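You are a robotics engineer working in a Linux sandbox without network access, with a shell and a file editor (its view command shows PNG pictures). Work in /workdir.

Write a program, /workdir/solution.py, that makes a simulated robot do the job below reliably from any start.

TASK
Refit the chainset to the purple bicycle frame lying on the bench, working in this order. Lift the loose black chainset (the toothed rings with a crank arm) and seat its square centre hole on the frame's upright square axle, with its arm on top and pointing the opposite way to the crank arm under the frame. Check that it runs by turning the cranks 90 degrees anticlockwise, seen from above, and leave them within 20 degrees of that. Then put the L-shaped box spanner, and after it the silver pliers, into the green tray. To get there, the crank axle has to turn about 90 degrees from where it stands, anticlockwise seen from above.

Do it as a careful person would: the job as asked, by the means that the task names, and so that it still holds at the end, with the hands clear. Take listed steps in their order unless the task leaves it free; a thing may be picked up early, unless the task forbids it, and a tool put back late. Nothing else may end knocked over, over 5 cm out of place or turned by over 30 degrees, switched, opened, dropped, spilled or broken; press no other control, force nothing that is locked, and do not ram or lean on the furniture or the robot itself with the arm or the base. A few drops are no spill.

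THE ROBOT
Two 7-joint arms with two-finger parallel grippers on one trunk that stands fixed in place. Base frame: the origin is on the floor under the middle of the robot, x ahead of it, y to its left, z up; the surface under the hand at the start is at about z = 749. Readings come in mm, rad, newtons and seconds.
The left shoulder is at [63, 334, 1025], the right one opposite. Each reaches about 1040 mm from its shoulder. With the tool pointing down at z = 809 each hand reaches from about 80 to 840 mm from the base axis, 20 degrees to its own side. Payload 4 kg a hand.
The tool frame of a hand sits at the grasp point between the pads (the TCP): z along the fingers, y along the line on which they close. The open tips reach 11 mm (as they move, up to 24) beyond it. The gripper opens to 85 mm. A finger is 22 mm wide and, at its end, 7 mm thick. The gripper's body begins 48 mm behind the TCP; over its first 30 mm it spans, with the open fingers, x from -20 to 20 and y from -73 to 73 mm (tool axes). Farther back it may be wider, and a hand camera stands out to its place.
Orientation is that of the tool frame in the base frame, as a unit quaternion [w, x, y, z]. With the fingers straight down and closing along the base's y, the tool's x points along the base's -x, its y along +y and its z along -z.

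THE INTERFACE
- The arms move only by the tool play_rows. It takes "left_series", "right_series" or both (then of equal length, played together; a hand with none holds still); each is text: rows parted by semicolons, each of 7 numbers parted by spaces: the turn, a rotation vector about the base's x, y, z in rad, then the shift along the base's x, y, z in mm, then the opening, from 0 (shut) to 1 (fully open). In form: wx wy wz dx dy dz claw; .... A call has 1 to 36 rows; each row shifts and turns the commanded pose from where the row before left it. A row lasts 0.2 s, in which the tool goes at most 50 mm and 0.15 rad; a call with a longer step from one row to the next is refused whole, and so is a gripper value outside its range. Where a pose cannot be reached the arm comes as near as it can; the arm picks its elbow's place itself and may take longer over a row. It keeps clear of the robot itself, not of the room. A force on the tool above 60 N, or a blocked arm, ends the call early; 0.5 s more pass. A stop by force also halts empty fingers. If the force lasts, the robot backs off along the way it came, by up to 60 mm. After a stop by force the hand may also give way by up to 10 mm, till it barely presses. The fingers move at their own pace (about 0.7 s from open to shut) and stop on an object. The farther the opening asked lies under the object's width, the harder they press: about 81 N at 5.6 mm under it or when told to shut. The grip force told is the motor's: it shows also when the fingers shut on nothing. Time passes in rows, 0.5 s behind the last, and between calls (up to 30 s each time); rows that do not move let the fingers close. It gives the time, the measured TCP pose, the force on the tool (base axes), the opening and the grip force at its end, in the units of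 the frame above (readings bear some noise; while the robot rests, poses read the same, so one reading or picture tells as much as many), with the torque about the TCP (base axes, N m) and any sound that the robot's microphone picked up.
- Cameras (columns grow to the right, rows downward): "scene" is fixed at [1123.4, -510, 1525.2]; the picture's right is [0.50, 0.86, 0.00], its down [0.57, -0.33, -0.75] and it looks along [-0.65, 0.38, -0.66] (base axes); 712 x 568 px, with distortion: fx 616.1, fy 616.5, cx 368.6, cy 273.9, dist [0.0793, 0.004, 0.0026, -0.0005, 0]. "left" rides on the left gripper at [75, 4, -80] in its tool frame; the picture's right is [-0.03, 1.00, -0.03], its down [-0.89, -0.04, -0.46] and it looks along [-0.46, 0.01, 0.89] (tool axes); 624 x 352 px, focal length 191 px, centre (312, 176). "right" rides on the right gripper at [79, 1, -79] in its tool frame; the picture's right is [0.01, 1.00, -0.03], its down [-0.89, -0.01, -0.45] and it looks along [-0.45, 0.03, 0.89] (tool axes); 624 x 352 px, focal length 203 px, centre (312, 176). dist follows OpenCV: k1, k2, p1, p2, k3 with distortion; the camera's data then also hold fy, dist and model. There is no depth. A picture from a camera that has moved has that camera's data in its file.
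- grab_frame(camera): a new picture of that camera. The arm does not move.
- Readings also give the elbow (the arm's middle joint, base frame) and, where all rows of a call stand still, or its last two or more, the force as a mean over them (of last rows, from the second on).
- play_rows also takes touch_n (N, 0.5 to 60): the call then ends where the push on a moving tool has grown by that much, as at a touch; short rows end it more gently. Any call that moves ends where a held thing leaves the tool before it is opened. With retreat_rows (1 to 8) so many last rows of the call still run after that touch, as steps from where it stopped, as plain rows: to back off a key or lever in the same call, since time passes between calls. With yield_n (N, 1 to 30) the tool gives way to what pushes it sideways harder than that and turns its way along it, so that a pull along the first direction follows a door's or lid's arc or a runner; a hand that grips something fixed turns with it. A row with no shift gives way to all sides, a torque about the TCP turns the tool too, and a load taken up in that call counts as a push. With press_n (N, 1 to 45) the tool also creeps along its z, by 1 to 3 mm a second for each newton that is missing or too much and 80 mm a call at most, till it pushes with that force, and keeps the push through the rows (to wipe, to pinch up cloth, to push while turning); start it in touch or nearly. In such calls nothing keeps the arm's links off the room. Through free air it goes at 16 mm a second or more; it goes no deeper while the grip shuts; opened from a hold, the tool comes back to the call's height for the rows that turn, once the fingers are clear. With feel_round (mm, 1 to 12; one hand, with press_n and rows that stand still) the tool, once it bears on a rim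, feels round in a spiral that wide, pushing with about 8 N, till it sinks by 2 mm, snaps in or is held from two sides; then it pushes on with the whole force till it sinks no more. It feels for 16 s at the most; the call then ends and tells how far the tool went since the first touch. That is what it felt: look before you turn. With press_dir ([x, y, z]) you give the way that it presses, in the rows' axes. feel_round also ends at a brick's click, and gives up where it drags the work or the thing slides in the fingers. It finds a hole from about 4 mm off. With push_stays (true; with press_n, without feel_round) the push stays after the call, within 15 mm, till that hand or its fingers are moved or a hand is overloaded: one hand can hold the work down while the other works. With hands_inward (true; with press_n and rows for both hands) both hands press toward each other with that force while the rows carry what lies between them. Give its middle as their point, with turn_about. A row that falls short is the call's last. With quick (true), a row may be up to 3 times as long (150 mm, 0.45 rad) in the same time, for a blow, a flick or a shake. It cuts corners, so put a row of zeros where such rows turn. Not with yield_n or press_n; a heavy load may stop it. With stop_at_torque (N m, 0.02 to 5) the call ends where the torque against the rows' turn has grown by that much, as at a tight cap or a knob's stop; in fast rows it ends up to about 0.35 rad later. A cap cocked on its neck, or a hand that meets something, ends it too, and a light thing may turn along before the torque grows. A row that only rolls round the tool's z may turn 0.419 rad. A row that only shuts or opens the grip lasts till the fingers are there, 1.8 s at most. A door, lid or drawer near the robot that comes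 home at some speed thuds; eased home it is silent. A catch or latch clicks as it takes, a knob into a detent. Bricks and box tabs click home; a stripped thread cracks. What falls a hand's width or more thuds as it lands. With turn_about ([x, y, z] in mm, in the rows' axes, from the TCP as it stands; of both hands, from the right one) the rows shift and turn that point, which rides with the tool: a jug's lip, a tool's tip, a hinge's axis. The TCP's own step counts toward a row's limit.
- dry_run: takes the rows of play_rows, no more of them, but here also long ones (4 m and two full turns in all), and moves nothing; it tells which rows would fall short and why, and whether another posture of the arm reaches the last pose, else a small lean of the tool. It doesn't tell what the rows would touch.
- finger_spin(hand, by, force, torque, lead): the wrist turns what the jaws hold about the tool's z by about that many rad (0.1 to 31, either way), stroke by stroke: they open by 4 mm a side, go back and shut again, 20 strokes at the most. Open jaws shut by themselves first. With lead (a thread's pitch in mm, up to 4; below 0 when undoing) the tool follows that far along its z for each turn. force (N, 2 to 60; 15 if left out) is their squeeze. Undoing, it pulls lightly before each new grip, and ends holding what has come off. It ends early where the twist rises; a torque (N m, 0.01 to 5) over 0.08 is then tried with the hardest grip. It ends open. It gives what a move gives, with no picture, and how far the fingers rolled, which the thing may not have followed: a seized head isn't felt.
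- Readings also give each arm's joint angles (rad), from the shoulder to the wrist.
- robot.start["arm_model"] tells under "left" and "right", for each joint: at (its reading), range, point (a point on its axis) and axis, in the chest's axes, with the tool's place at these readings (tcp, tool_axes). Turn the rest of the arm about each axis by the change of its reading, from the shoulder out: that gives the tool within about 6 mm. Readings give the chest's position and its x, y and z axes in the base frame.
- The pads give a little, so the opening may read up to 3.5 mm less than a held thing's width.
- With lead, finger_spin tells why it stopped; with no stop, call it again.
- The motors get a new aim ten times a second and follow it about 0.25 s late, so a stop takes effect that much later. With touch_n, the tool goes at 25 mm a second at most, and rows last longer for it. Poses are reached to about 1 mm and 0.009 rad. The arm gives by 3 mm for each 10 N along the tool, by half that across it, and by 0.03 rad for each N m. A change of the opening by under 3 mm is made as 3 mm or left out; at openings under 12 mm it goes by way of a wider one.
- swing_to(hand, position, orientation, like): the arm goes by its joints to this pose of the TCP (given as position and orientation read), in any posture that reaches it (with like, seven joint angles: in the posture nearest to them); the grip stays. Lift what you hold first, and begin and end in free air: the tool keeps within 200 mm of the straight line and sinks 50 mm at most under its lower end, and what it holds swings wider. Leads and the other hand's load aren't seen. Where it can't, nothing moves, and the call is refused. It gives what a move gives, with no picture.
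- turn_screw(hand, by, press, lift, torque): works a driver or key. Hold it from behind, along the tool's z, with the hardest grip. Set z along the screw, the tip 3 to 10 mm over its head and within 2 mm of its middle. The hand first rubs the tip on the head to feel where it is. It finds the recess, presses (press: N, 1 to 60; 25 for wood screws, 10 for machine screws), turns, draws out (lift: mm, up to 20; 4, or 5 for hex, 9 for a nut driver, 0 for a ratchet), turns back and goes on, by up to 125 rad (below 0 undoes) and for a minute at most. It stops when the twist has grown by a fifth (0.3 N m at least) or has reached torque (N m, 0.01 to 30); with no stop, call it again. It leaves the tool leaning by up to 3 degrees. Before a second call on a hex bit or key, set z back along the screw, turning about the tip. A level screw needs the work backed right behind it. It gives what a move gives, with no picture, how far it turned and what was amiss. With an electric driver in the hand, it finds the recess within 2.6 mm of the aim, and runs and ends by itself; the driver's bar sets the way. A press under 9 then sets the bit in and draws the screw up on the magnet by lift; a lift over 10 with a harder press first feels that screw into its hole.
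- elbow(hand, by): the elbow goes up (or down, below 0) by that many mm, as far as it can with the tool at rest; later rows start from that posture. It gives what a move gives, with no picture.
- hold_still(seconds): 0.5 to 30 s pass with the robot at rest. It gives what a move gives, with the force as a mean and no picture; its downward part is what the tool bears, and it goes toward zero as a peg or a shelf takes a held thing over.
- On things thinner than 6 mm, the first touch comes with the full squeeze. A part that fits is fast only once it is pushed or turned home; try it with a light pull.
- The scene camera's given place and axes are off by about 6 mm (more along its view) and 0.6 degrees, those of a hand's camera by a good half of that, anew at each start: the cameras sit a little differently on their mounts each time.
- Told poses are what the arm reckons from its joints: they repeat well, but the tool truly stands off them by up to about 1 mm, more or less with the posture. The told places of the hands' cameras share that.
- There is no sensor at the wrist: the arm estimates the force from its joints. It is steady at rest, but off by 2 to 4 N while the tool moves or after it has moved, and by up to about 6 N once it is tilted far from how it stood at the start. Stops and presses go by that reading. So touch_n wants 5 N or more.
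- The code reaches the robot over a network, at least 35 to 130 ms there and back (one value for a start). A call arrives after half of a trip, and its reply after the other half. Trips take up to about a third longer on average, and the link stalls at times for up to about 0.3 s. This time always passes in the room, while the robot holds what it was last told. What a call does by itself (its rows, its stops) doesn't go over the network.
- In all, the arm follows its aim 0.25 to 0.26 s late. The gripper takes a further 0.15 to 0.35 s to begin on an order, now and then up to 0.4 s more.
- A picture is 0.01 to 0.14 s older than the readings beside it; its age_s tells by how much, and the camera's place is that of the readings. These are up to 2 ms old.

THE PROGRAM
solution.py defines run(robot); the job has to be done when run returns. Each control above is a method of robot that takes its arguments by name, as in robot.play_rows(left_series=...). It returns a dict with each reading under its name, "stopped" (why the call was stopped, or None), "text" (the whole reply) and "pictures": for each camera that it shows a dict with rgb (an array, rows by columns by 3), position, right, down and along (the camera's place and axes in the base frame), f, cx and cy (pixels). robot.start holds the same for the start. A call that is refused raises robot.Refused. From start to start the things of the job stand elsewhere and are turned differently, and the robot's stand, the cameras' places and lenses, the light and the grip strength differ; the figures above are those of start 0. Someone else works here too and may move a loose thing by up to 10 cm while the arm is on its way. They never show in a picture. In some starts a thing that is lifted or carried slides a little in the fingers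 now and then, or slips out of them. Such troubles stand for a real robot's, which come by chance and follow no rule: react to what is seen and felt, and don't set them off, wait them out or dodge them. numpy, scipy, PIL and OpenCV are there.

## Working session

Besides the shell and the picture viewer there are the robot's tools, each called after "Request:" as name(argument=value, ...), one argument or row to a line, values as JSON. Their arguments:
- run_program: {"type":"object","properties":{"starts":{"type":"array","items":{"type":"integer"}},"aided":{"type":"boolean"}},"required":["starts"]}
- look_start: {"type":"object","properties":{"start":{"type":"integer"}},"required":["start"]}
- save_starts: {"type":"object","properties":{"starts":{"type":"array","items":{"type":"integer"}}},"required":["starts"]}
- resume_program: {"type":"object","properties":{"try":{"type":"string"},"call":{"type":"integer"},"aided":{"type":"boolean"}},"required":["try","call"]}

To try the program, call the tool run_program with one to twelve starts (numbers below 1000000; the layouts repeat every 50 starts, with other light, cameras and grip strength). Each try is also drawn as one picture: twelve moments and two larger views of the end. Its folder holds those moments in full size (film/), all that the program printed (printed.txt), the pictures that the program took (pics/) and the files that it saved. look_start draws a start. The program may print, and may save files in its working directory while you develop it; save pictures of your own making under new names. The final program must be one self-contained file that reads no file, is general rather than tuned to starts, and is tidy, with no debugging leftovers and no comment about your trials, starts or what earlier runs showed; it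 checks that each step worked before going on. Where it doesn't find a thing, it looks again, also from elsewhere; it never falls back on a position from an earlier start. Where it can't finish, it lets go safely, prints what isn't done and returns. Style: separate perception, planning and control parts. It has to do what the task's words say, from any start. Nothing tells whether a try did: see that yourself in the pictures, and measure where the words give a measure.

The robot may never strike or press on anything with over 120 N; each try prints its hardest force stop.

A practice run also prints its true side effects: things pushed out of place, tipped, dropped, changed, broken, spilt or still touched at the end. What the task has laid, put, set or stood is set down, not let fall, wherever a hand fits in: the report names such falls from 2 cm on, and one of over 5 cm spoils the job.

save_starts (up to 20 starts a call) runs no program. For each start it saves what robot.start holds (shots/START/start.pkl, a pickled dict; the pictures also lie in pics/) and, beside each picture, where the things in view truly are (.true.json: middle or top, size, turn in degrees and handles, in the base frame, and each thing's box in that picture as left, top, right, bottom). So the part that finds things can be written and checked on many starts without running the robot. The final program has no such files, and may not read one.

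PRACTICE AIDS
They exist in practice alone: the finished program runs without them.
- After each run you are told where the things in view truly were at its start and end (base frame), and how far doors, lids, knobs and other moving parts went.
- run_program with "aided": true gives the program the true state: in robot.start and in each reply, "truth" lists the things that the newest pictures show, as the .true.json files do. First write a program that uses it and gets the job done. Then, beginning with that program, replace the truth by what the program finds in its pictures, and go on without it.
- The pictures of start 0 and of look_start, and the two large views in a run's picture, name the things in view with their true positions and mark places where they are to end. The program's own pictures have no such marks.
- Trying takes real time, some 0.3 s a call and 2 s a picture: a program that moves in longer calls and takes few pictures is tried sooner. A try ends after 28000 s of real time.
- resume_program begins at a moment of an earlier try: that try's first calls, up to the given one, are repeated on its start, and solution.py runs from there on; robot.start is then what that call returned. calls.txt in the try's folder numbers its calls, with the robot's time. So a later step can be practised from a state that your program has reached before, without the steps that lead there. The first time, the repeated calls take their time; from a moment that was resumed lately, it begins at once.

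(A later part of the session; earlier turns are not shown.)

Request:
run_program(
  starts=[201,202,203,210,211,212,213,217,218,219,220,222],
)

```text
start 201: the program ran to its end; ended at 224 s after 110 calls; force stops 0; side effects: none; picture: runs/036_start201/film.png
truly, at the start (base frame, mm): crank axle middle [707.0, 142.0, 825.0], turned to 4.5 degrees (shut 0.0, open 360.0); box spanner middle [379.0, -151.0, 770.0], turned -92.0 degrees; tool tray middle [428.0, 519.0, 778.0], turned -74.0 degrees; pliers middle [395.0, -386.0, 763.0], turned 134.0 degrees; crank bolt middle [511.0, 91.0, 769.0], turned -93.0 degrees; swing arm middle [701.0, 424.0, 861.0], turned to -0.0 degrees (shut 0.0, open 4.0)
truly, at the end (base frame, mm): crank axle middle [742.0, 189.0, 825.0], turned to 98.1 degrees (shut 0.0, open 360.0); box spanner middle [425.0, 499.0, 774.0], turned -74.0 degrees; tool tray middle [428.0, 519.0, 778.0], turned -74.0 degrees; pliers middle [464.0, 489.0, 767.0], turned -161.0 degrees; derailleur cage middle [479.0, 668.0, 884.0], turned to -0.0 degrees (shut 0.0, open 70.0); swing arm middle [701.0, 424.0, 861.0], turned to -0.0 degrees (shut 0.0, open 4.0); pedal middle [498.0, -550.0, 769.0], turned -2.0 degrees; pedal platform middle [496.0, -606.0, 769.0], turned to 0.0 degrees (shut 0.0, open 360.0); spare pedal middle [415.0, -560.0, 769.0], turned 4.0 degrees; pliers handle middle [467.0, 483.0, 767.0], turned to -6.0 degrees (shut -6.0, open 32.0); spare pedal platform middle [419.0, -616.0, 769.0], turned to 0.0 degrees (shut 0.0, open 360.0); grease brush middle [627.0, -677.0, 764.0], turned -33.0 degrees; rack bolt middle [487.0, -768.0, 766.0], turned -122.0 degrees; rack bolt middle [526.0, -788.0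, 766.0], turned -110.0 degrees
truly, parts that move: crank axle turns from 0 (shut) to 360 (open) degrees: 4.5 at the start, 4.5 to 98.1 on the way, 98.1 at the end; swing arm turns from 0 (shut) to 4 (open) degrees: -0 at the start, -0 to -0 on the way, -0 at the end; pedal platform turns from 0 (shut) to 360 (open) degrees: 0 at the start, 0 to 0 on the way, 0 at the end; spare pedal platform turns from 0 (shut) to 360 (open) degrees: 0 at the start, 0 to 0 on the way, 0 at the end; pliers handle turns from -6 (shut) to 32 (open) degrees: -0 at the start, -6 to -0 on the way, -6 at the end; eighth length of chain turns from -100 (shut) to 100 (open) degrees: 0 at the start, 0 to 0 on the way, 0 at the end; seventh length of chain turns from -100 (shut) to 100 (open) degrees: 0 at the start, 0 to 0 on the way, 0 at the end; ninth length of chain turns from -100 (shut) to 100 (open) degrees: -0 at the start, -0 to -0 on the way, -0 at the end
Done: getting the arms ready
Done: seating the chainset
Done: turning the cranks
Done: putting the box spanner into the tray
Done: putting the pliers into the tray

start 202: the program ran to its end; ended at 235 s after 113 calls; force stops 0; side effects: none; picture: runs/036_start202/film.png
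truly, at the start (base frame, mm): crank axle middle [733.0, -6.0, 825.0], turned to 4.5 degrees (shut 0.0, open 360.0); box spanner middle [368.0, -252.0, 770.0], turned -100.0 degrees; tool tray middle [486.0, 379.0, 778.0], turned -103.0 degrees; pliers middle [458.0, -446.0, 763.0], turned -4.0 degrees; crank bolt middle [541.0, -27.0, 769.0], turned -98.0 degrees; swing arm middle [765.0, 274.0, 861.0], turned to -0.0 degrees (shut 0.0, open 4.0)
truly, at the end (base frame, mm): crank axle middle [774.0, 37.0, 825.0], turned to 97.5 degrees (shut 0.0, open 360.0); box spanner middle [474.0, 375.0, 774.0], turned -103.0 degrees; tool tray middle [486.0, 379.0, 778.0], turned -103.0 degrees; pliers middle [500.0, 334.0, 767.0], turned -11.0 degrees; derailleur cage middle [580.0, 548.0, 883.0], turned to -0.0 degrees (shut 0.0, open 70.0); pedal middle [430.0, -665.0, 769.0], turned 50.0 degrees; pedal platform middle [473.0, -700.0, 769.0], turned to 0.0 degrees (shut 0.0, open 360.0); spare pedal middle [345.0, -626.0, 769.0], turned -49.0 degrees; grease brush middle [553.0, -727.0, 764.0], turned -70.0 degrees; spare pedal platform middle [303.0, -663.0, 769.0], turned to 0.0 degrees (shut 0.0, open 360.0); pliers handle middle [500.0, 341.0, 767.0], turned to -6.0 degrees (shut -6.0, open 32.0)
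truly, parts that move: crank axle turns from 0 (shut) to 360 (open) degrees: 4.5 at the start, 4.5 to 97.5 on the way, 97.5 at the end; swing arm turns from 0 (shut) to 4 (open) degrees: -0 at the start, -0 to -0 on the way, -0 at the end; pedal platform turns from 0 (shut) to 360 (open) degrees: 0 at the start, 0 to 0 on the way, 0 at the end; pliers handle turns from -6 (shut) to 32 (open) degrees: -0 at the start, -6 to -0 on the way, -6 at the end; spare pedal platform turns from 0 (shut) to 360 (open) degrees: 0 at the start, 0 to 0 on the way, 0 at the end; derailleur cage turns from 0 (shut) to 70 (open) degrees: -0 at the start, -0 to -0 on the way, -0 at the end; ninth length of chain turns from -100 (shut) to 100 (open) degrees: -0 at the start, -0 to -0 on the way, -0 at the end; tenth length of chain turns from -100 (shut) to 100 (open) degrees: -0 at the start, -0 to -0 on the way, -0 at the end
Done: getting the arms ready
Done: seating the chainset
Done: turning the cranks
Done: putting the box spanner into the tray
Done: putting the pliers into the tray

start 203: the program ran to its end; ended at 216 s after 97 calls; force stops 0; side effects: none; picture: runs/036_start203/film.png
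truly, at the start (base frame, mm): crank axle middle [743.0, 58.0, 810.0], turned to 4.4 degrees (shut 0.0, open 360.0); box spanner middle [407.0, -225.0, 755.0], turned -93.0 degrees; tool tray middle [504.0, 176.0, 762.0], turned -168.0 degrees; pliers middle [595.0, -471.0, 747.0], turned -80.0 degrees; chainset middle [687.0, -150.0, 816.0], turned -94.0 degrees; duct tape middle [682.0, -220.0, 766.0], turned -94.0 degrees; crank bolt middle [539.0, 1.0, 754.0], turned -93.0 degrees; pliers handle middle [602.0, -466.0, 748.0], turned to -0.0 degrees (shut -6.0, open 32.0); swing arm middle [745.0, 340.0, 845.0], turned to -0.0 degrees (shut 0.0, open 4.0)
truly, at the end (base frame, mm): crank axle middle [780.0, 107.0, 810.0], turned to 100.7 degrees (shut 0.0, open 360.0); box spanner middle [497.0, 185.0, 759.0], turned -168.0 degrees; tool tray middle [504.0, 176.0, 762.0], turned -168.0 degrees; pliers middle [473.0, 144.0, 751.0], turned 105.0 degrees; derailleur cage middle [532.0, 592.0, 868.0], turned to -0.0 degrees (shut 0.0, open 70.0); pedal middle [489.0, -673.0, 753.0], turned 11.0 degrees; spare pedal middle [419.0, -643.0, 753.0], turned -42.0 degrees; pedal platform middle [500.0, -728.0, 753.0], turned to 0.0 degrees (shut 0.0, open 360.0); spare pedal platform middle [382.0, -684.0, 753.0], turned to 0.0 degrees (shut 0.0, open 360.0); swing arm middle [746.0, 341.0, 845.0], turned to -0.0 degrees (shut 0.0, open 4.0)
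truly, parts that move: crank axle turns from 0 (shut) to 360 (open) degrees: 4.4 at the start, 4.2 to 100.7 on the way, 100.7 at the end; pliers handle turns from -6 (shut) to 32 (open) degrees: -0 at the start, -6 to -0 on the way, -6 at the end; swing arm turns from 0 (shut) to 4 (open) degrees: -0 at the start, -0 to -0 on the way, -0 at the end; pedal platform turns from 0 (shut) to 360 (open) degrees: 0 at the start, 0 to 0 on the way, 0 at the end; spare pedal platform turns from 0 (shut) to 360 (open) degrees: 0 at the start, 0 to 0 on the way, 0 at the end; derailleur cage turns from 0 (shut) to 70 (open) degrees: -0 at the start, -0 to -0 on the way, -0 at the end; ninth length of chain turns from -100 (shut) to 100 (open) degrees: -0 at the start, -0 to -0 on the way, -0 at the end; tenth length of chain turns from -100 (shut) to 100 (open) degrees: -0 at the start, -0 to -0 on the way, -0 at the end
Done: getting the arms ready
Done: seating the chainset
Done: turning the cranks
Done: putting the box spanner into the tray
Done: putting the pliers into the tray

start 210: the program ran to its end; ended at 245 s after 116 calls; force stops 0; side effects: none; picture: runs/036_start210/film.png
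truly, at the start (base frame, mm): crank axle middle [649.0, 24.0, 820.0], turned to -0.0 degrees (shut 0.0, open 360.0); box spanner middle [310.0, -252.0, 762.0], turned -95.0 degrees; tool tray middle [484.0, 264.0, 770.0], turned -11.0 degrees; pliers middle [500.0, -500.0, 755.0], turned 119.0 degrees; chainset middle [613.0, -178.0, 823.0], turned -95.0 degrees; duct tape middle [596.0, -241.0, 774.0], turned -94.0 degrees; crank bolt middle [449.0, -9.0, 761.0], turned -94.0 degrees
truly, at the end (base frame, mm): crank axle middle [690.0, 67.0, 820.0], turned to 92.1 degrees (shut 0.0, open 360.0); box spanner middle [430.0, 255.0, 766.0], turned -22.0 degrees; tool tray middle [484.0, 265.0, 770.0], turned -11.0 degrees; pliers middle [466.0, 297.0, 759.0], turned -99.0 degrees; pedal middle [410.0, -679.0, 761.0], turned 56.0 degrees; swing arm middle [661.0, 307.0, 857.0], turned to -0.0 degrees (shut 0.0, open 4.0); pedal platform middle [456.0, -710.0, 761.0], turned to 0.0 degrees (shut 0.0, open 360.0)
truly, parts that move: crank axle turns from 0 (shut) to 360 (open) degrees: -0 at the start, -0.5 to 92.1 on the way, 92.1 at the end; pliers handle turns from -6 (shut) to 32 (open) degrees: -0 at the start, -6 to -0 on the way, -6 at the end; pedal platform turns from 0 (shut) to 360 (open) degrees: 0 at the start, 0 to 0 on the way, 0 at the end; swing arm turns from 0 (shut) to 4 (open) degrees: -0 at the start, -0 to -0 on the way, -0 at the end; derailleur cage turns from 0 (shut) to 70 (open) degrees: -0 at the start, -0 to -0 on the way, -0 at the end; sixth length of chain turns from -100 (shut) to 100 (open) degrees: -0 at the start, -0 to -0 on the way, -0 at the end; seventh length of chain turns from -100 (shut) to 100 (open) degrees: 0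 at the start, 0 to 0 on the way, 0 at the end; ninth length of chain turns from -100 (shut) to 100 (open) degrees: -0 at the start, -0 to -0 on the way, -0 at the end
Done: getting the arms ready
Done: seating the chainset
Done: turning the cranks
Done: putting the box spanner into the tray
Done: putting the pliers into the tray

start 211: the program ran to its end; ended at 238 s after 115 calls; force stops 0; side effects: none; picture: runs/036_start211/film.png
truly, at the start (base frame, mm): crank axle middle [652.0, 110.0, 814.0], turned to 4.4 degrees (shut 0.0, open 360.0); box spanner middle [341.0, -201.0, 759.0], turned -89.0 degrees; tool tray middle [385.0, 197.0, 767.0], turned 11.0 degrees; pliers middle [540.0, -343.0, 752.0], turned -69.0 degrees; crank bolt middle [456.0, 43.0, 758.0], turned -84.0 degrees; chainset middle [614.0, -97.0, 820.0], turned -80.0 degrees
truly, at the end (base frame, mm): crank axle middle [685.0, 158.0, 814.0], turned to 97.0 degrees (shut 0.0, open 360.0); box spanner middle [371.0, 208.0, 763.0], turned -169.0 degrees; tool tray middle [385.0, 197.0, 767.0], turned 11.0 degrees; pliers middle [336.0, 151.0, 756.0], turned -77.0 degrees; derailleur cage middle [395.0, 623.0, 873.0], turned to -0.0 degrees (shut 0.0, open 70.0); swing arm middle [630.0, 391.0, 850.0], turned to -0.0 degrees (shut 0.0, open 4.0); pedal middle [540.0, -583.0, 758.0], turned -37.0 degrees; pedal platform middle [507.0, -627.0, 758.0], turned to 0.0 degrees (shut 0.0, open 360.0); spare pedal middle [412.0, -623.0, 758.0], turned -43.0 degrees; spare pedal platform middle [373.0, -663.0, 758.0], turned to 0.0 degrees (shut 0.0, open 360.0)
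truly, parts that move: crank axle turns from 0 (shut) to 360 (open) degrees: 4.4 at the start, 4.4 to 97.1 on the way, 97 at the end; pedal platform turns from 0 (shut) to 360 (open) degrees: 0 at the start, 0 to 0 on the way, 0 at the end; spare pedal platform turns from 0 (shut) to 360 (open) degrees: 0 at the start, 0 to 0 on the way, 0 at the end; swing arm turns from 0 (shut) to 4 (open) degrees: -0 at the start, -0 to -0 on the way, -0 at the end; eighth length of chain turns from -100 (shut) to 100 (open) degrees: 0 at the start, 0 to 0 on the way, 0 at the end; seventh length of chain turns from -100 (shut) to 100 (open) degrees: 0 at the start, 0 to 0 on the way, 0 at the end; ninth length of chain turns from -100 (shut) to 100 (open) degrees: -0 at the start, -0 to -0 on the way, -0 at the end; pliers handle turns from -6 (shut) to 32 (open) degrees: -0 at the start, -6 to -0 on the way, -6 at the end
Done: getting the arms ready
Done: seating the chainset
Done: turning the cranks
Done: putting the box spanner into the tray
Setback: the right arm stopped: stopped in row 19 (right hand): the held thing left the tool; the commanded pose is now the measured one
Done: putting the pliers into the tray

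start 212: the program ran to its end; ended at 245 s after 115 calls; force stops 0; side effects: none; picture: runs/036_start212/film.png
truly, at the start (base frame, mm): crank axle middle [712.0, -10.0, 815.0], turned to 4.5 degrees (shut 0.0, open 360.0); box spanner middle [347.0, -254.0, 760.0], turned -99.0 degrees; tool tray middle [575.0, 233.0, 768.0], turned -45.0 degrees; pliers middle [528.0, -457.0, 753.0], turned -110.0 degrees; chainset middle [595.0, -229.0, 821.0], turned -96.0 degrees; duct tape middle [591.0, -290.0, 772.0], turned -102.0 degrees; pliers handle middle [537.0, -456.0, 753.0], turned to -0.0 degrees (shut -6.0, open 32.0); crank bolt middle [503.0, -31.0, 759.0], turned -97.0 degrees
truly, at the end (base frame, mm): crank axle middle [753.0, 31.0, 815.0], turned to 97.7 degrees (shut 0.0, open 360.0); box spanner middle [572.0, 251.0, 764.0], turned 135.0 degrees; tool tray middle [575.0, 233.0, 768.0], turned -45.0 degrees; pliers middle [528.0, 251.0, 757.0], turned -132.0 degrees; spare pedal middle [343.0, -669.0, 759.0], turned -4.0 degrees; pedal middle [465.0, -760.0, 759.0], turned 8.0 degrees; grease brush middle [556.0, -759.0, 754.0], turned -42.0 degrees
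truly, parts that move: crank axle turns from 0 (shut) to 360 (open) degrees: 4.5 at the start, 4.5 to 97.7 on the way, 97.7 at the end; pliers handle turns from -6 (shut) to 32 (open) degrees: -0 at the start, -6 to -0 on the way, -6 at the end; swing arm turns from 0 (shut) to 4 (open) degrees: -0 at the start, -0 to -0 on the way, -0 at the end; derailleur cage turns from 0 (shut) to 70 (open) degrees: -0 at the start, -0 to -0 on the way, -0 at the end; ninth length of chain turns from -100 (shut) to 100 (open) degrees: -0 at the start, -0 to -0 on the way, -0 at the end; eighth length of chain turns from -100 (shut) to 100 (open) degrees: 0 at the start, 0 to 0 on the way, 0 at the end; tenth length of chain turns from -100 (shut) to 100 (open) degrees: -0 at the start, -0 to -0 on the way, -0 at the end; seventh length of chain turns from -100 (shut) to 100 (open) degrees: 0 at the start, 0 to 0 on the way, 0 at the end
Done: getting the arms ready
Done: seating the chainset
Done: turning the cranks
Done: putting the box spanner into the tray
Done: putting the pliers into the tray

start 213: the program ran to its end; ended at 218 s after 97 calls; force stops 0; side effects: none; picture: runs/036_start213/film.png
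truly, at the start (base frame, mm): crank axle middle [667.0, -49.0, 814.0], turned to 4.5 degrees (shut 0.0, open 360.0); box spanner middle [299.0, -288.0, 759.0], turned -101.0 degrees; tool tray middle [356.0, 48.0, 766.0], turned -99.0 degrees; pliers middle [439.0, -524.0, 751.0], turned -71.0 degrees; chainset middle [567.0, -258.0, 820.0], turned -99.0 degrees; crank bolt middle [459.0, -81.0, 758.0], turned -92.0 degrees; pliers handle middle [445.0, -518.0, 751.0], turned to -0.0 degrees (shut -6.0, open 32.0); duct tape middle [557.0, -324.0, 770.0], turned -95.0 degrees; swing arm middle [704.0, 230.0, 849.0], turned to -0.0 degrees (shut 0.0, open 4.0)
truly, at the end (base frame, mm): crank axle middle [709.0, -8.0, 813.0], turned to 97.4 degrees (shut 0.0, open 360.0); box spanner middle [354.0, 88.0, 763.0], turned -98.0 degrees; tool tray middle [356.0, 48.0, 766.0], turned -99.0 degrees; pliers middle [379.0, 16.0, 755.0], turned -7.0 degrees; derailleur cage middle [522.0, 506.0, 872.0], turned to -0.0 degrees (shut 0.0, open 70.0); bearing cone middle [643.0, -707.0, 752.0], turned -54.0 degrees
truly, parts that move: crank axle turns from 0 (shut) to 360 (open) degrees: 4.5 at the start, 4.5 to 97.6 on the way, 97.4 at the end; pliers handle turns from -6 (shut) to 32 (open) degrees: -0 at the start, -6 to -0 on the way, -6 at the end; swing arm turns from 0 (shut) to 4 (open) degrees: -0 at the start, -0 to -0 on the way, -0 at the end; derailleur cage turns from 0 (shut) to 70 (open) degrees: -0 at the start, -0 to -0 on the way, -0 at the end; ninth length of chain turns from -100 (shut) to 100 (open) degrees: -0 at the start, -0 to -0 on the way, -0 at the end; tenth length of chain turns from -100 (shut) to 100 (open) degrees: -0 at the start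, -0 to -0 on the way, -0 at the end; eighth length of chain turns from -100 (shut) to 100 (open) degrees: 0 at the start, 0 to 0 on the way, 0 at the end; eleventh length of chain turns from -100 (shut) to 100 (open) degrees: 0 at the start, 0 to 0 on the way, 0 at the end
Done: getting the arms ready
Done: seating the chainset
Done: turning the cranks
Done: putting the box spanner into the tray
Done: putting the pliers into the tray

start 217: the program ran to its end; ended at 254 s after 127 calls; force stops 0; side effects: none; picture: runs/036_start217/film.png
truly, at the start (base frame, mm): crank axle middle [725.0, 115.0, 818.0], turned to 4.6 degrees (shut 0.0, open 360.0); box spanner middle [408.0, -170.0, 763.0], turned -91.0 degrees; tool tray middle [484.0, 288.0, 771.0], turned 28.0 degrees; pliers middle [674.0, -310.0, 756.0], turned 70.0 degrees; crank bolt middle [526.0, 72.0, 762.0], turned -85.0 degrees
truly, at the end (base frame, mm): crank axle middle [759.0, 164.0, 818.0], turned to 99.0 degrees (shut 0.0, open 360.0); box spanner middle [506.0, 246.0, 767.0], turned -140.0 degrees; tool tray middle [484.0, 288.0, 771.0], turned 28.0 degrees; pliers middle [506.0, 328.0, 760.0], turned 119.0 degrees; derailleur cage middle [483.0, 635.0, 876.0], turned to -0.0 degrees (shut 0.0, open 70.0); pedal middle [560.0, -569.0, 762.0], turned 35.0 degrees; spare pedal middle [492.0, -638.0, 762.0], turned 3.0 degrees; swing arm middle [711.0, 396.0, 854.0], turned to -0.0 degrees (shut 0.0, open 4.0); pedal platform middle [591.0, -614.0, 762.0], turned to 0.0 degrees (shut 0.0, open 360.0); spare pedal platform middle [495.0, -693.0, 762.0], turned to 0.0 degrees (shut 0.0, open 360.0)
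truly, parts that move: crank axle turns from 0 (shut) to 360 (open) degrees: 4.6 at the start, 4.6 to 99 on the way, 99 at the end; pedal platform turns from 0 (shut) to 360 (open) degrees: 0 at the start, 0 to 0 on the way, 0 at the end; spare pedal platform turns from 0 (shut) to 360 (open) degrees: 0 at the start, 0 to 0 on the way, 0 at the end; swing arm turns from 0 (shut) to 4 (open) degrees: -0 at the start, -0 to -0 on the way, -0 at the end; pliers handle turns from -6 (shut) to 32 (open) degrees: -0 at the start, -6 to -0 on the way, -6 at the end; seventh length of chain turns from -100 (shut) to 100 (open) degrees: 0 at the start, 0 to 0 on the way, 0 at the end; sixth length of chain turns from -100 (shut) to 100 (open) degrees: -0 at the start, -0 to -0 on the way, -0 at the end; tenth length of chain turns from -100 (shut) to 100 (open) degrees: -0 at the start, -0 to -0 on the way, -0 at the end
Done: getting the arms ready
Done: seating the chainset
Done: turning the cranks
Done: putting the box spanner into the tray
Setback: the left arm stopped: stopped in row 10 (left hand): the held thing left the tool; the commanded pose is now the measured one
Done: putting the pliers into the tray

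start 218: the program ran to its end; ended at 214 s after 95 calls; force stops 0; side effects: none; picture: runs/036_start218/film.png
truly, at the start (base frame, mm): crank axle middle [737.0, 40.0, 814.0], turned to 4.5 degrees (shut 0.0, open 360.0); box spanner middle [390.0, -228.0, 759.0], turned -95.0 degrees; tool tray middle [553.0, 162.0, 766.0], turned -13.0 degrees; pliers middle [578.0, -489.0, 751.0], turned 21.0 degrees; chainset middle [664.0, -205.0, 820.0], turned -82.0 degrees; pliers handle middle [571.0, -483.0, 751.0], turned to -0.0 degrees (shut -6.0, open 32.0); duct tape middle [674.0, -267.0, 770.0], turned -87.0 degrees
truly, at the end (base frame, mm): crank axle middle [775.0, 85.0, 813.0], turned to 98.9 degrees (shut 0.0, open 360.0); box spanner middle [538.0, 213.0, 763.0], turned 0.0 degrees; tool tray middle [553.0, 162.0, 766.0], turned -13.0 degrees; pliers middle [512.0, 143.0, 755.0], turned 80.0 degrees; derailleur cage middle [547.0, 581.0, 872.0], turned to -0.0 degrees (shut 0.0, open 70.0); pedal middle [528.0, -611.0, 757.0], turned 10.0 degrees; pedal platform middle [537.0, -665.0, 757.0], turned to 0.0 degrees (shut 0.0, open 360.0); spare pedal middle [437.0, -683.0, 757.0], turned 0.0 degrees; spare pedal platform middle [437.0, -739.0, 757.0], turned to 0.0 degrees (shut 0.0, open 360.0)
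truly, parts that move: crank axle turns from 0 (shut) to 360 (open) degrees: 4.5 at the start, 4.5 to 98.9 on the way, 98.9 at the end; pliers handle turns from -6 (shut) to 32 (open) degrees: -0 at the start, -6 to -0 on the way, -6 at the end; pedal platform turns from 0 (shut) to 360 (open) degrees: 0 at the start, 0 to 0 on the way, 0 at the end; spare pedal platform turns from 0 (shut) to 360 (open) degrees: 0 at the start, 0 to 0 on the way, 0 at the end; swing arm turns from 0 (shut) to 4 (open) degrees: -0 at the start, -0 to -0 on the way, -0 at the end; derailleur cage turns from 0 (shut) to 70 (open) degrees: -0 at the start, -0 to -0 on the way, -0 at the end; ninth length of chain turns from -100 (shut) to 100 (open) degrees: -0 at the start, -0 to -0 on the way, -0 at the end; tenth length of chain turns from -100 (shut) to 100 (open) degrees: -0 at the start, -0 to -0 on the way, -0 at the end
Done: getting the arms ready
Done: seating the chainset
Done: turning the cranks
Done: putting the box spanner into the tray
Done: putting the pliers into the tray

start 219: the program ran to its end; ended at 272 s after 131 calls; force stops 0; side effects: none; picture: runs/036_start219/film.png
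truly, at the start (base frame, mm): crank axle middle [688.0, 171.0, 812.0], turned to 4.5 degrees (shut 0.0, open 360.0); box spanner middle [370.0, -139.0, 757.0], turned -90.0 degrees; tool tray middle [566.0, 374.0, 765.0], turned -17.0 degrees; pliers middle [424.0, -338.0, 750.0], turned 143.0 degrees; chainset middle [637.0, -48.0, 818.0], turned -74.0 degrees; crank bolt middle [491.0, 108.0, 756.0], turned -87.0 degrees; pliers handle middle [422.0, -347.0, 750.0], turned to -0.0 degrees (shut -6.0, open 32.0); duct tape middle [662.0, -101.0, 769.0], turned -71.0 degrees
truly, at the end (base frame, mm): crank axle middle [721.0, 219.0, 812.0], turned to 97.1 degrees (shut 0.0, open 360.0); box spanner middle [528.0, 367.0, 761.0], turned -14.0 degrees; tool tray middle [566.0, 374.0, 765.0], turned -17.0 degrees; pliers middle [521.0, 406.0, 754.0], turned -115.0 degrees; derailleur cage middle [445.0, 691.0, 871.0], turned to -0.0 degrees (shut 0.0, open 70.0); swing arm middle [674.0, 453.0, 848.0], turned to -0.0 degrees (shut 0.0, open 4.0); spare pedal middle [478.0, -569.0, 756.0], turned -39.0 degrees; pedal platform middle [565.0, -590.0, 756.0], turned to 0.0 degrees (shut 0.0, open 360.0); pedal middle [570.0, -535.0, 756.0], turned -6.0 degrees; spare pedal platform middle [444.0, -612.0, 756.0], turned to 0.0 degrees (shut 0.0, open 360.0); pliers handle middle [529.0, 404.0, 754.0], turned to -6.0 degrees (shut -6.0, open 32.0); grease brush middle [687.0, -630.0, 751.0], turned -102.0 degrees
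truly, parts that move: crank axle turns from 0 (shut) to 360 (open) degrees: 4.5 at the start, 4.5 to 97.1 on the way, 97.1 at the end; pliers handle turns from -6 (shut) to 32 (open) degrees: -0 at the start, -6 to -0 on the way, -6 at the end; pedal platform turns from 0 (shut) to 360 (open) degrees: 0 at the start, 0 to 0 on the way, 0 at the end; spare pedal platform turns from 0 (shut) to 360 (open) degrees: 0 at the start, 0 to 0 on the way, 0 at the end; swing arm turns from 0 (shut) to 4 (open) degrees: -0 at the start, -0 to -0 on the way, -0 at the end; eighth length of chain turns from -100 (shut) to 100 (open) degrees: 0 at the start, 0 to 0 on the way, 0 at the end; seventh length of chain turns from -100 (shut) to 100 (open) degrees: 0 at the start, 0 to 0 on the way, 0 at the end; sixth length of chain turns from -100 (shut) to 100 (open) degrees: -0 at the start, -0 to -0 on the way, -0 at the end
Done: getting the arms ready
Done: seating the chainset
Done: turning the cranks
Done: putting the box spanner into the tray
Setback: the fingers shut to 0 mm, which does not fit the thing
Done: putting the pliers into the tray

start 220: the program ran to its end; ended at 381 s after 177 calls; force stops 0; side effects: none; picture: runs/036_start220/film.png
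truly, at the start (base frame, mm): crank axle middle [708.0, 17.0, 825.0], turned to 4.5 degrees (shut 0.0, open 360.0); box spanner middle [361.0, -251.0, 770.0], turned -95.0 degrees; tool tray middle [569.0, 226.0, 777.0], turned -9.0 degrees; pliers middle [469.0, -542.0, 762.0], turned 0.0 degrees; chainset middle [654.0, -189.0, 831.0], turned -100.0 degrees; duct tape middle [638.0, -251.0, 781.0], turned -103.0 degrees; crank bolt middle [513.0, -30.0, 769.0], turned -94.0 degrees
truly, at the end (base frame, mm): crank axle middle [746.0, 60.0, 824.0], turned to 95.8 degrees (shut 0.0, open 360.0); box spanner middle [547.0, 183.0, 774.0], turned -21.0 degrees; tool tray middle [569.0, 226.0, 777.0], turned -9.0 degrees; pliers middle [521.0, 265.0, 766.0], turned -97.0 degrees; spare pedal middle [421.0, -660.0, 768.0], turned -46.0 degrees; pedal middle [498.0, -696.0, 768.0], turned 2.0 degrees; grease brush middle [589.0, -706.0, 763.0], turned -60.0 degrees; spare pedal platform middle [381.0, -699.0, 768.0], turned to 0.0 degrees (shut 0.0, open 360.0); pedal platform middle [500.0, -752.0, 768.0], turned to 0.0 degrees (shut 0.0, open 360.0); swing arm middle [722.0, 299.0, 860.0], turned to -0.0 degrees (shut 0.0, open 4.0)
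truly, parts that move: crank axle turns from 0 (shut) to 360 (open) degrees: 4.5 at the start, 3.9 to 95.8 on the way, 95.8 at the end; pliers handle turns from -6 (shut) to 32 (open) degrees: -0 at the start, -6 to -0 on the way, -6 at the end; spare pedal platform turns from 0 (shut) to 360 (open) degrees: 0 at the start, 0 to 0 on the way, 0 at the end; pedal platform turns from 0 (shut) to 360 (open) degrees: 0 at the start, 0 to 0 on the way, 0 at the end; swing arm turns from 0 (shut) to 4 (open) degrees: -0 at the start, -0 to -0 on the way, -0 at the end; derailleur cage turns from 0 (shut) to 70 (open) degrees: -0 at the start, -0 to -0 on the way, -0 at the end; ninth length of chain turns from -100 (shut) to 100 (open) degrees: -0 at the start, -0 to -0 on the way, -0 at the end; tenth length of chain turns from -100 (shut) to 100 (open) degrees: -0 at the start, -0 to -0 on the way, -0 at the end
Done: getting the arms ready
Done: seating the chainset
Done: turning the cranks
Setback: the box spanner cannot be found again from close by
Setback: the right arm stopped: stopped in row 5 (right hand): the held thing left the tool; the commanded pose is now the measured one
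Setback: the right arm stopped: stopped in row 15 (right hand): the held thing left the tool; the commanded pose is now the measured one
Done: putting the box spanner into the tray
Setback: the right arm stopped: stopped in row 10 (right hand): the held thing left the tool; the commanded pose is now the measured one
Setback: the right arm stopped: stopped in row 10 (right hand): the held thing left the tool; the commanded pose is now the measured one
Done: putting the pliers into the tray

start 222: the program ran to its end; ended at 193 s after 97 calls; force stops 0; side effects: none; picture: runs/036_start222/film.png
truly, at the start (base frame, mm): crank axle middle [736.0, 103.0, 812.0], turned to 4.5 degrees (shut 0.0, open 360.0); box spanner middle [405.0, -187.0, 757.0], turned -93.0 degrees; tool tray middle [541.0, 179.0, 765.0], turned -178.0 degrees; pliers middle [568.0, -433.0, 750.0], turned 58.0 degrees; crank bolt middle [549.0, 50.0, 756.0], turned -84.0 degrees; chainset middle [646.0, -124.0, 818.0], turned -101.0 degrees
truly, at the end (base frame, mm): crank axle middle [772.0, 148.0, 812.0], turned to 96.2 degrees (shut 0.0, open 360.0); box spanner middle [487.0, 161.0, 760.0], turned -10.0 degrees; tool tray middle [541.0, 179.0, 765.0], turned -178.0 degrees; pliers middle [488.0, 211.0, 765.0], turned -83.0 degrees; derailleur cage middle [516.0, 632.0, 870.0], turned to -0.0 degrees (shut 0.0, open 70.0); spare pedal middle [449.0, -655.0, 756.0], turned -2.0 degrees; pedal middle [595.0, -670.0, 756.0], turned -46.0 degrees; swing arm middle [734.0, 385.0, 848.0], turned to -0.0 degrees (shut 0.0, open 4.0); pedal platform middle [555.0, -708.0, 756.0], turned to 0.0 degrees (shut 0.0, open 360.0); spare pedal platform middle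 [447.0, -711.0, 756.0], turned to 0.0 degrees (shut 0.0, open 360.0)
truly, parts that move: crank axle turns from 0 (shut) to 360 (open) degrees: 4.5 at the start, 4.3 to 96.2 on the way, 96.2 at the end; pliers handle turns from -6 (shut) to 32 (open) degrees: -0 at the start, -6 to -0 on the way, -6 at the end; pedal platform turns from 0 (shut) to 360 (open) degrees: 0 at the start, 0 to 0 on the way, 0 at the end; spare pedal platform turns from 0 (shut) to 360 (open) degrees: 0 at the start, 0 to 0 on the way, 0 at the end; swing arm turns from 0 (shut) to 4 (open) degrees: -0 at the start, -0 to -0 on the way, -0 at the end; eighth length of chain turns from -100 (shut) to 100 (open) degrees: 0 at the start, 0 to 0 on the way, 0 at the end; ninth length of chain turns from -100 (shut) to 100 (open) degrees: -0 at the start, -0 to -0 on the way, -0 at the end; twelfth length of chain turns from -100 (shut) to 100 (open) degrees: 0 at the start, 0 to 0 on the way, 0 at the end
Done: getting the arms ready
Done: seating the chainset
Done: turning the cranks
Done: putting the box spanner into the tray
Done: putting the pliers into the tray
```

View /workdir/runs/036_start222/film.png

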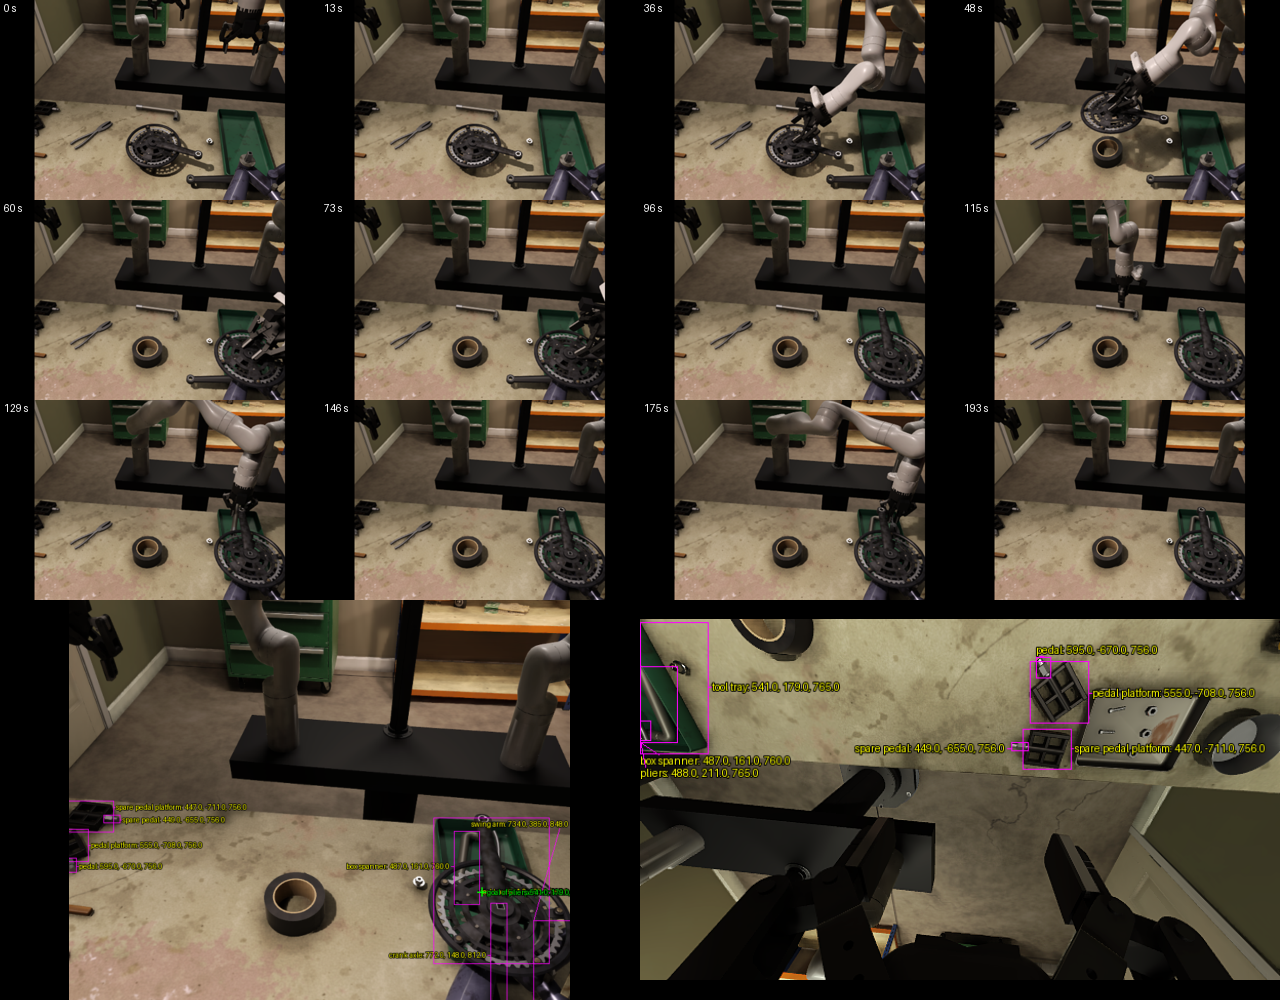

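```bash
cd /workdir && ls runs/036_start222 runs/036_start222/pics | tail -45; cat last.py
```

```text
012_left.png
014_left.json
014_left.png
016_left.json
016_left.png
019_left.json
019_left.png
023_left.json
023_left.png
032_left.json
032_left.png
034_left.json
034_left.png
037_left.json
037_left.png
039_left.json
039_left.png
046_left.json
046_left.png
052_left.json
052_left.png
064_left.json
064_left.png
067_left.json
067_left.png
069_left.json
069_left.png
070_right.json
070_right.png
077_right.json
077_right.png
086_right.json
086_right.png
093_right.json
093_right.png
097_left.json
097_left.png
098_right.json
098_right.png
102_right.json
102_right.png
112_right.json
112_right.png
120_right.json
120_right.png
import cv2,glob,sys,numpy as np
f=sorted(glob.glob('runs/%03d_start%s/pics/*.png'%(int(sys.argv[1]),sys.argv[2])))
ims=[cv2.imread(f[int(i)]) for i in sys.argv[3:]]
while len(ims)%2: ims.append(ims[0]*0)
cv2.imwrite('v/a.png',np.vstack([np.hstack(ims[i:i+2]) for i in range(0,len(ims),2)]))
```

```bash
cd /workdir && python3 last.py 36 222 -2 -1
```

```text
(no output)
```

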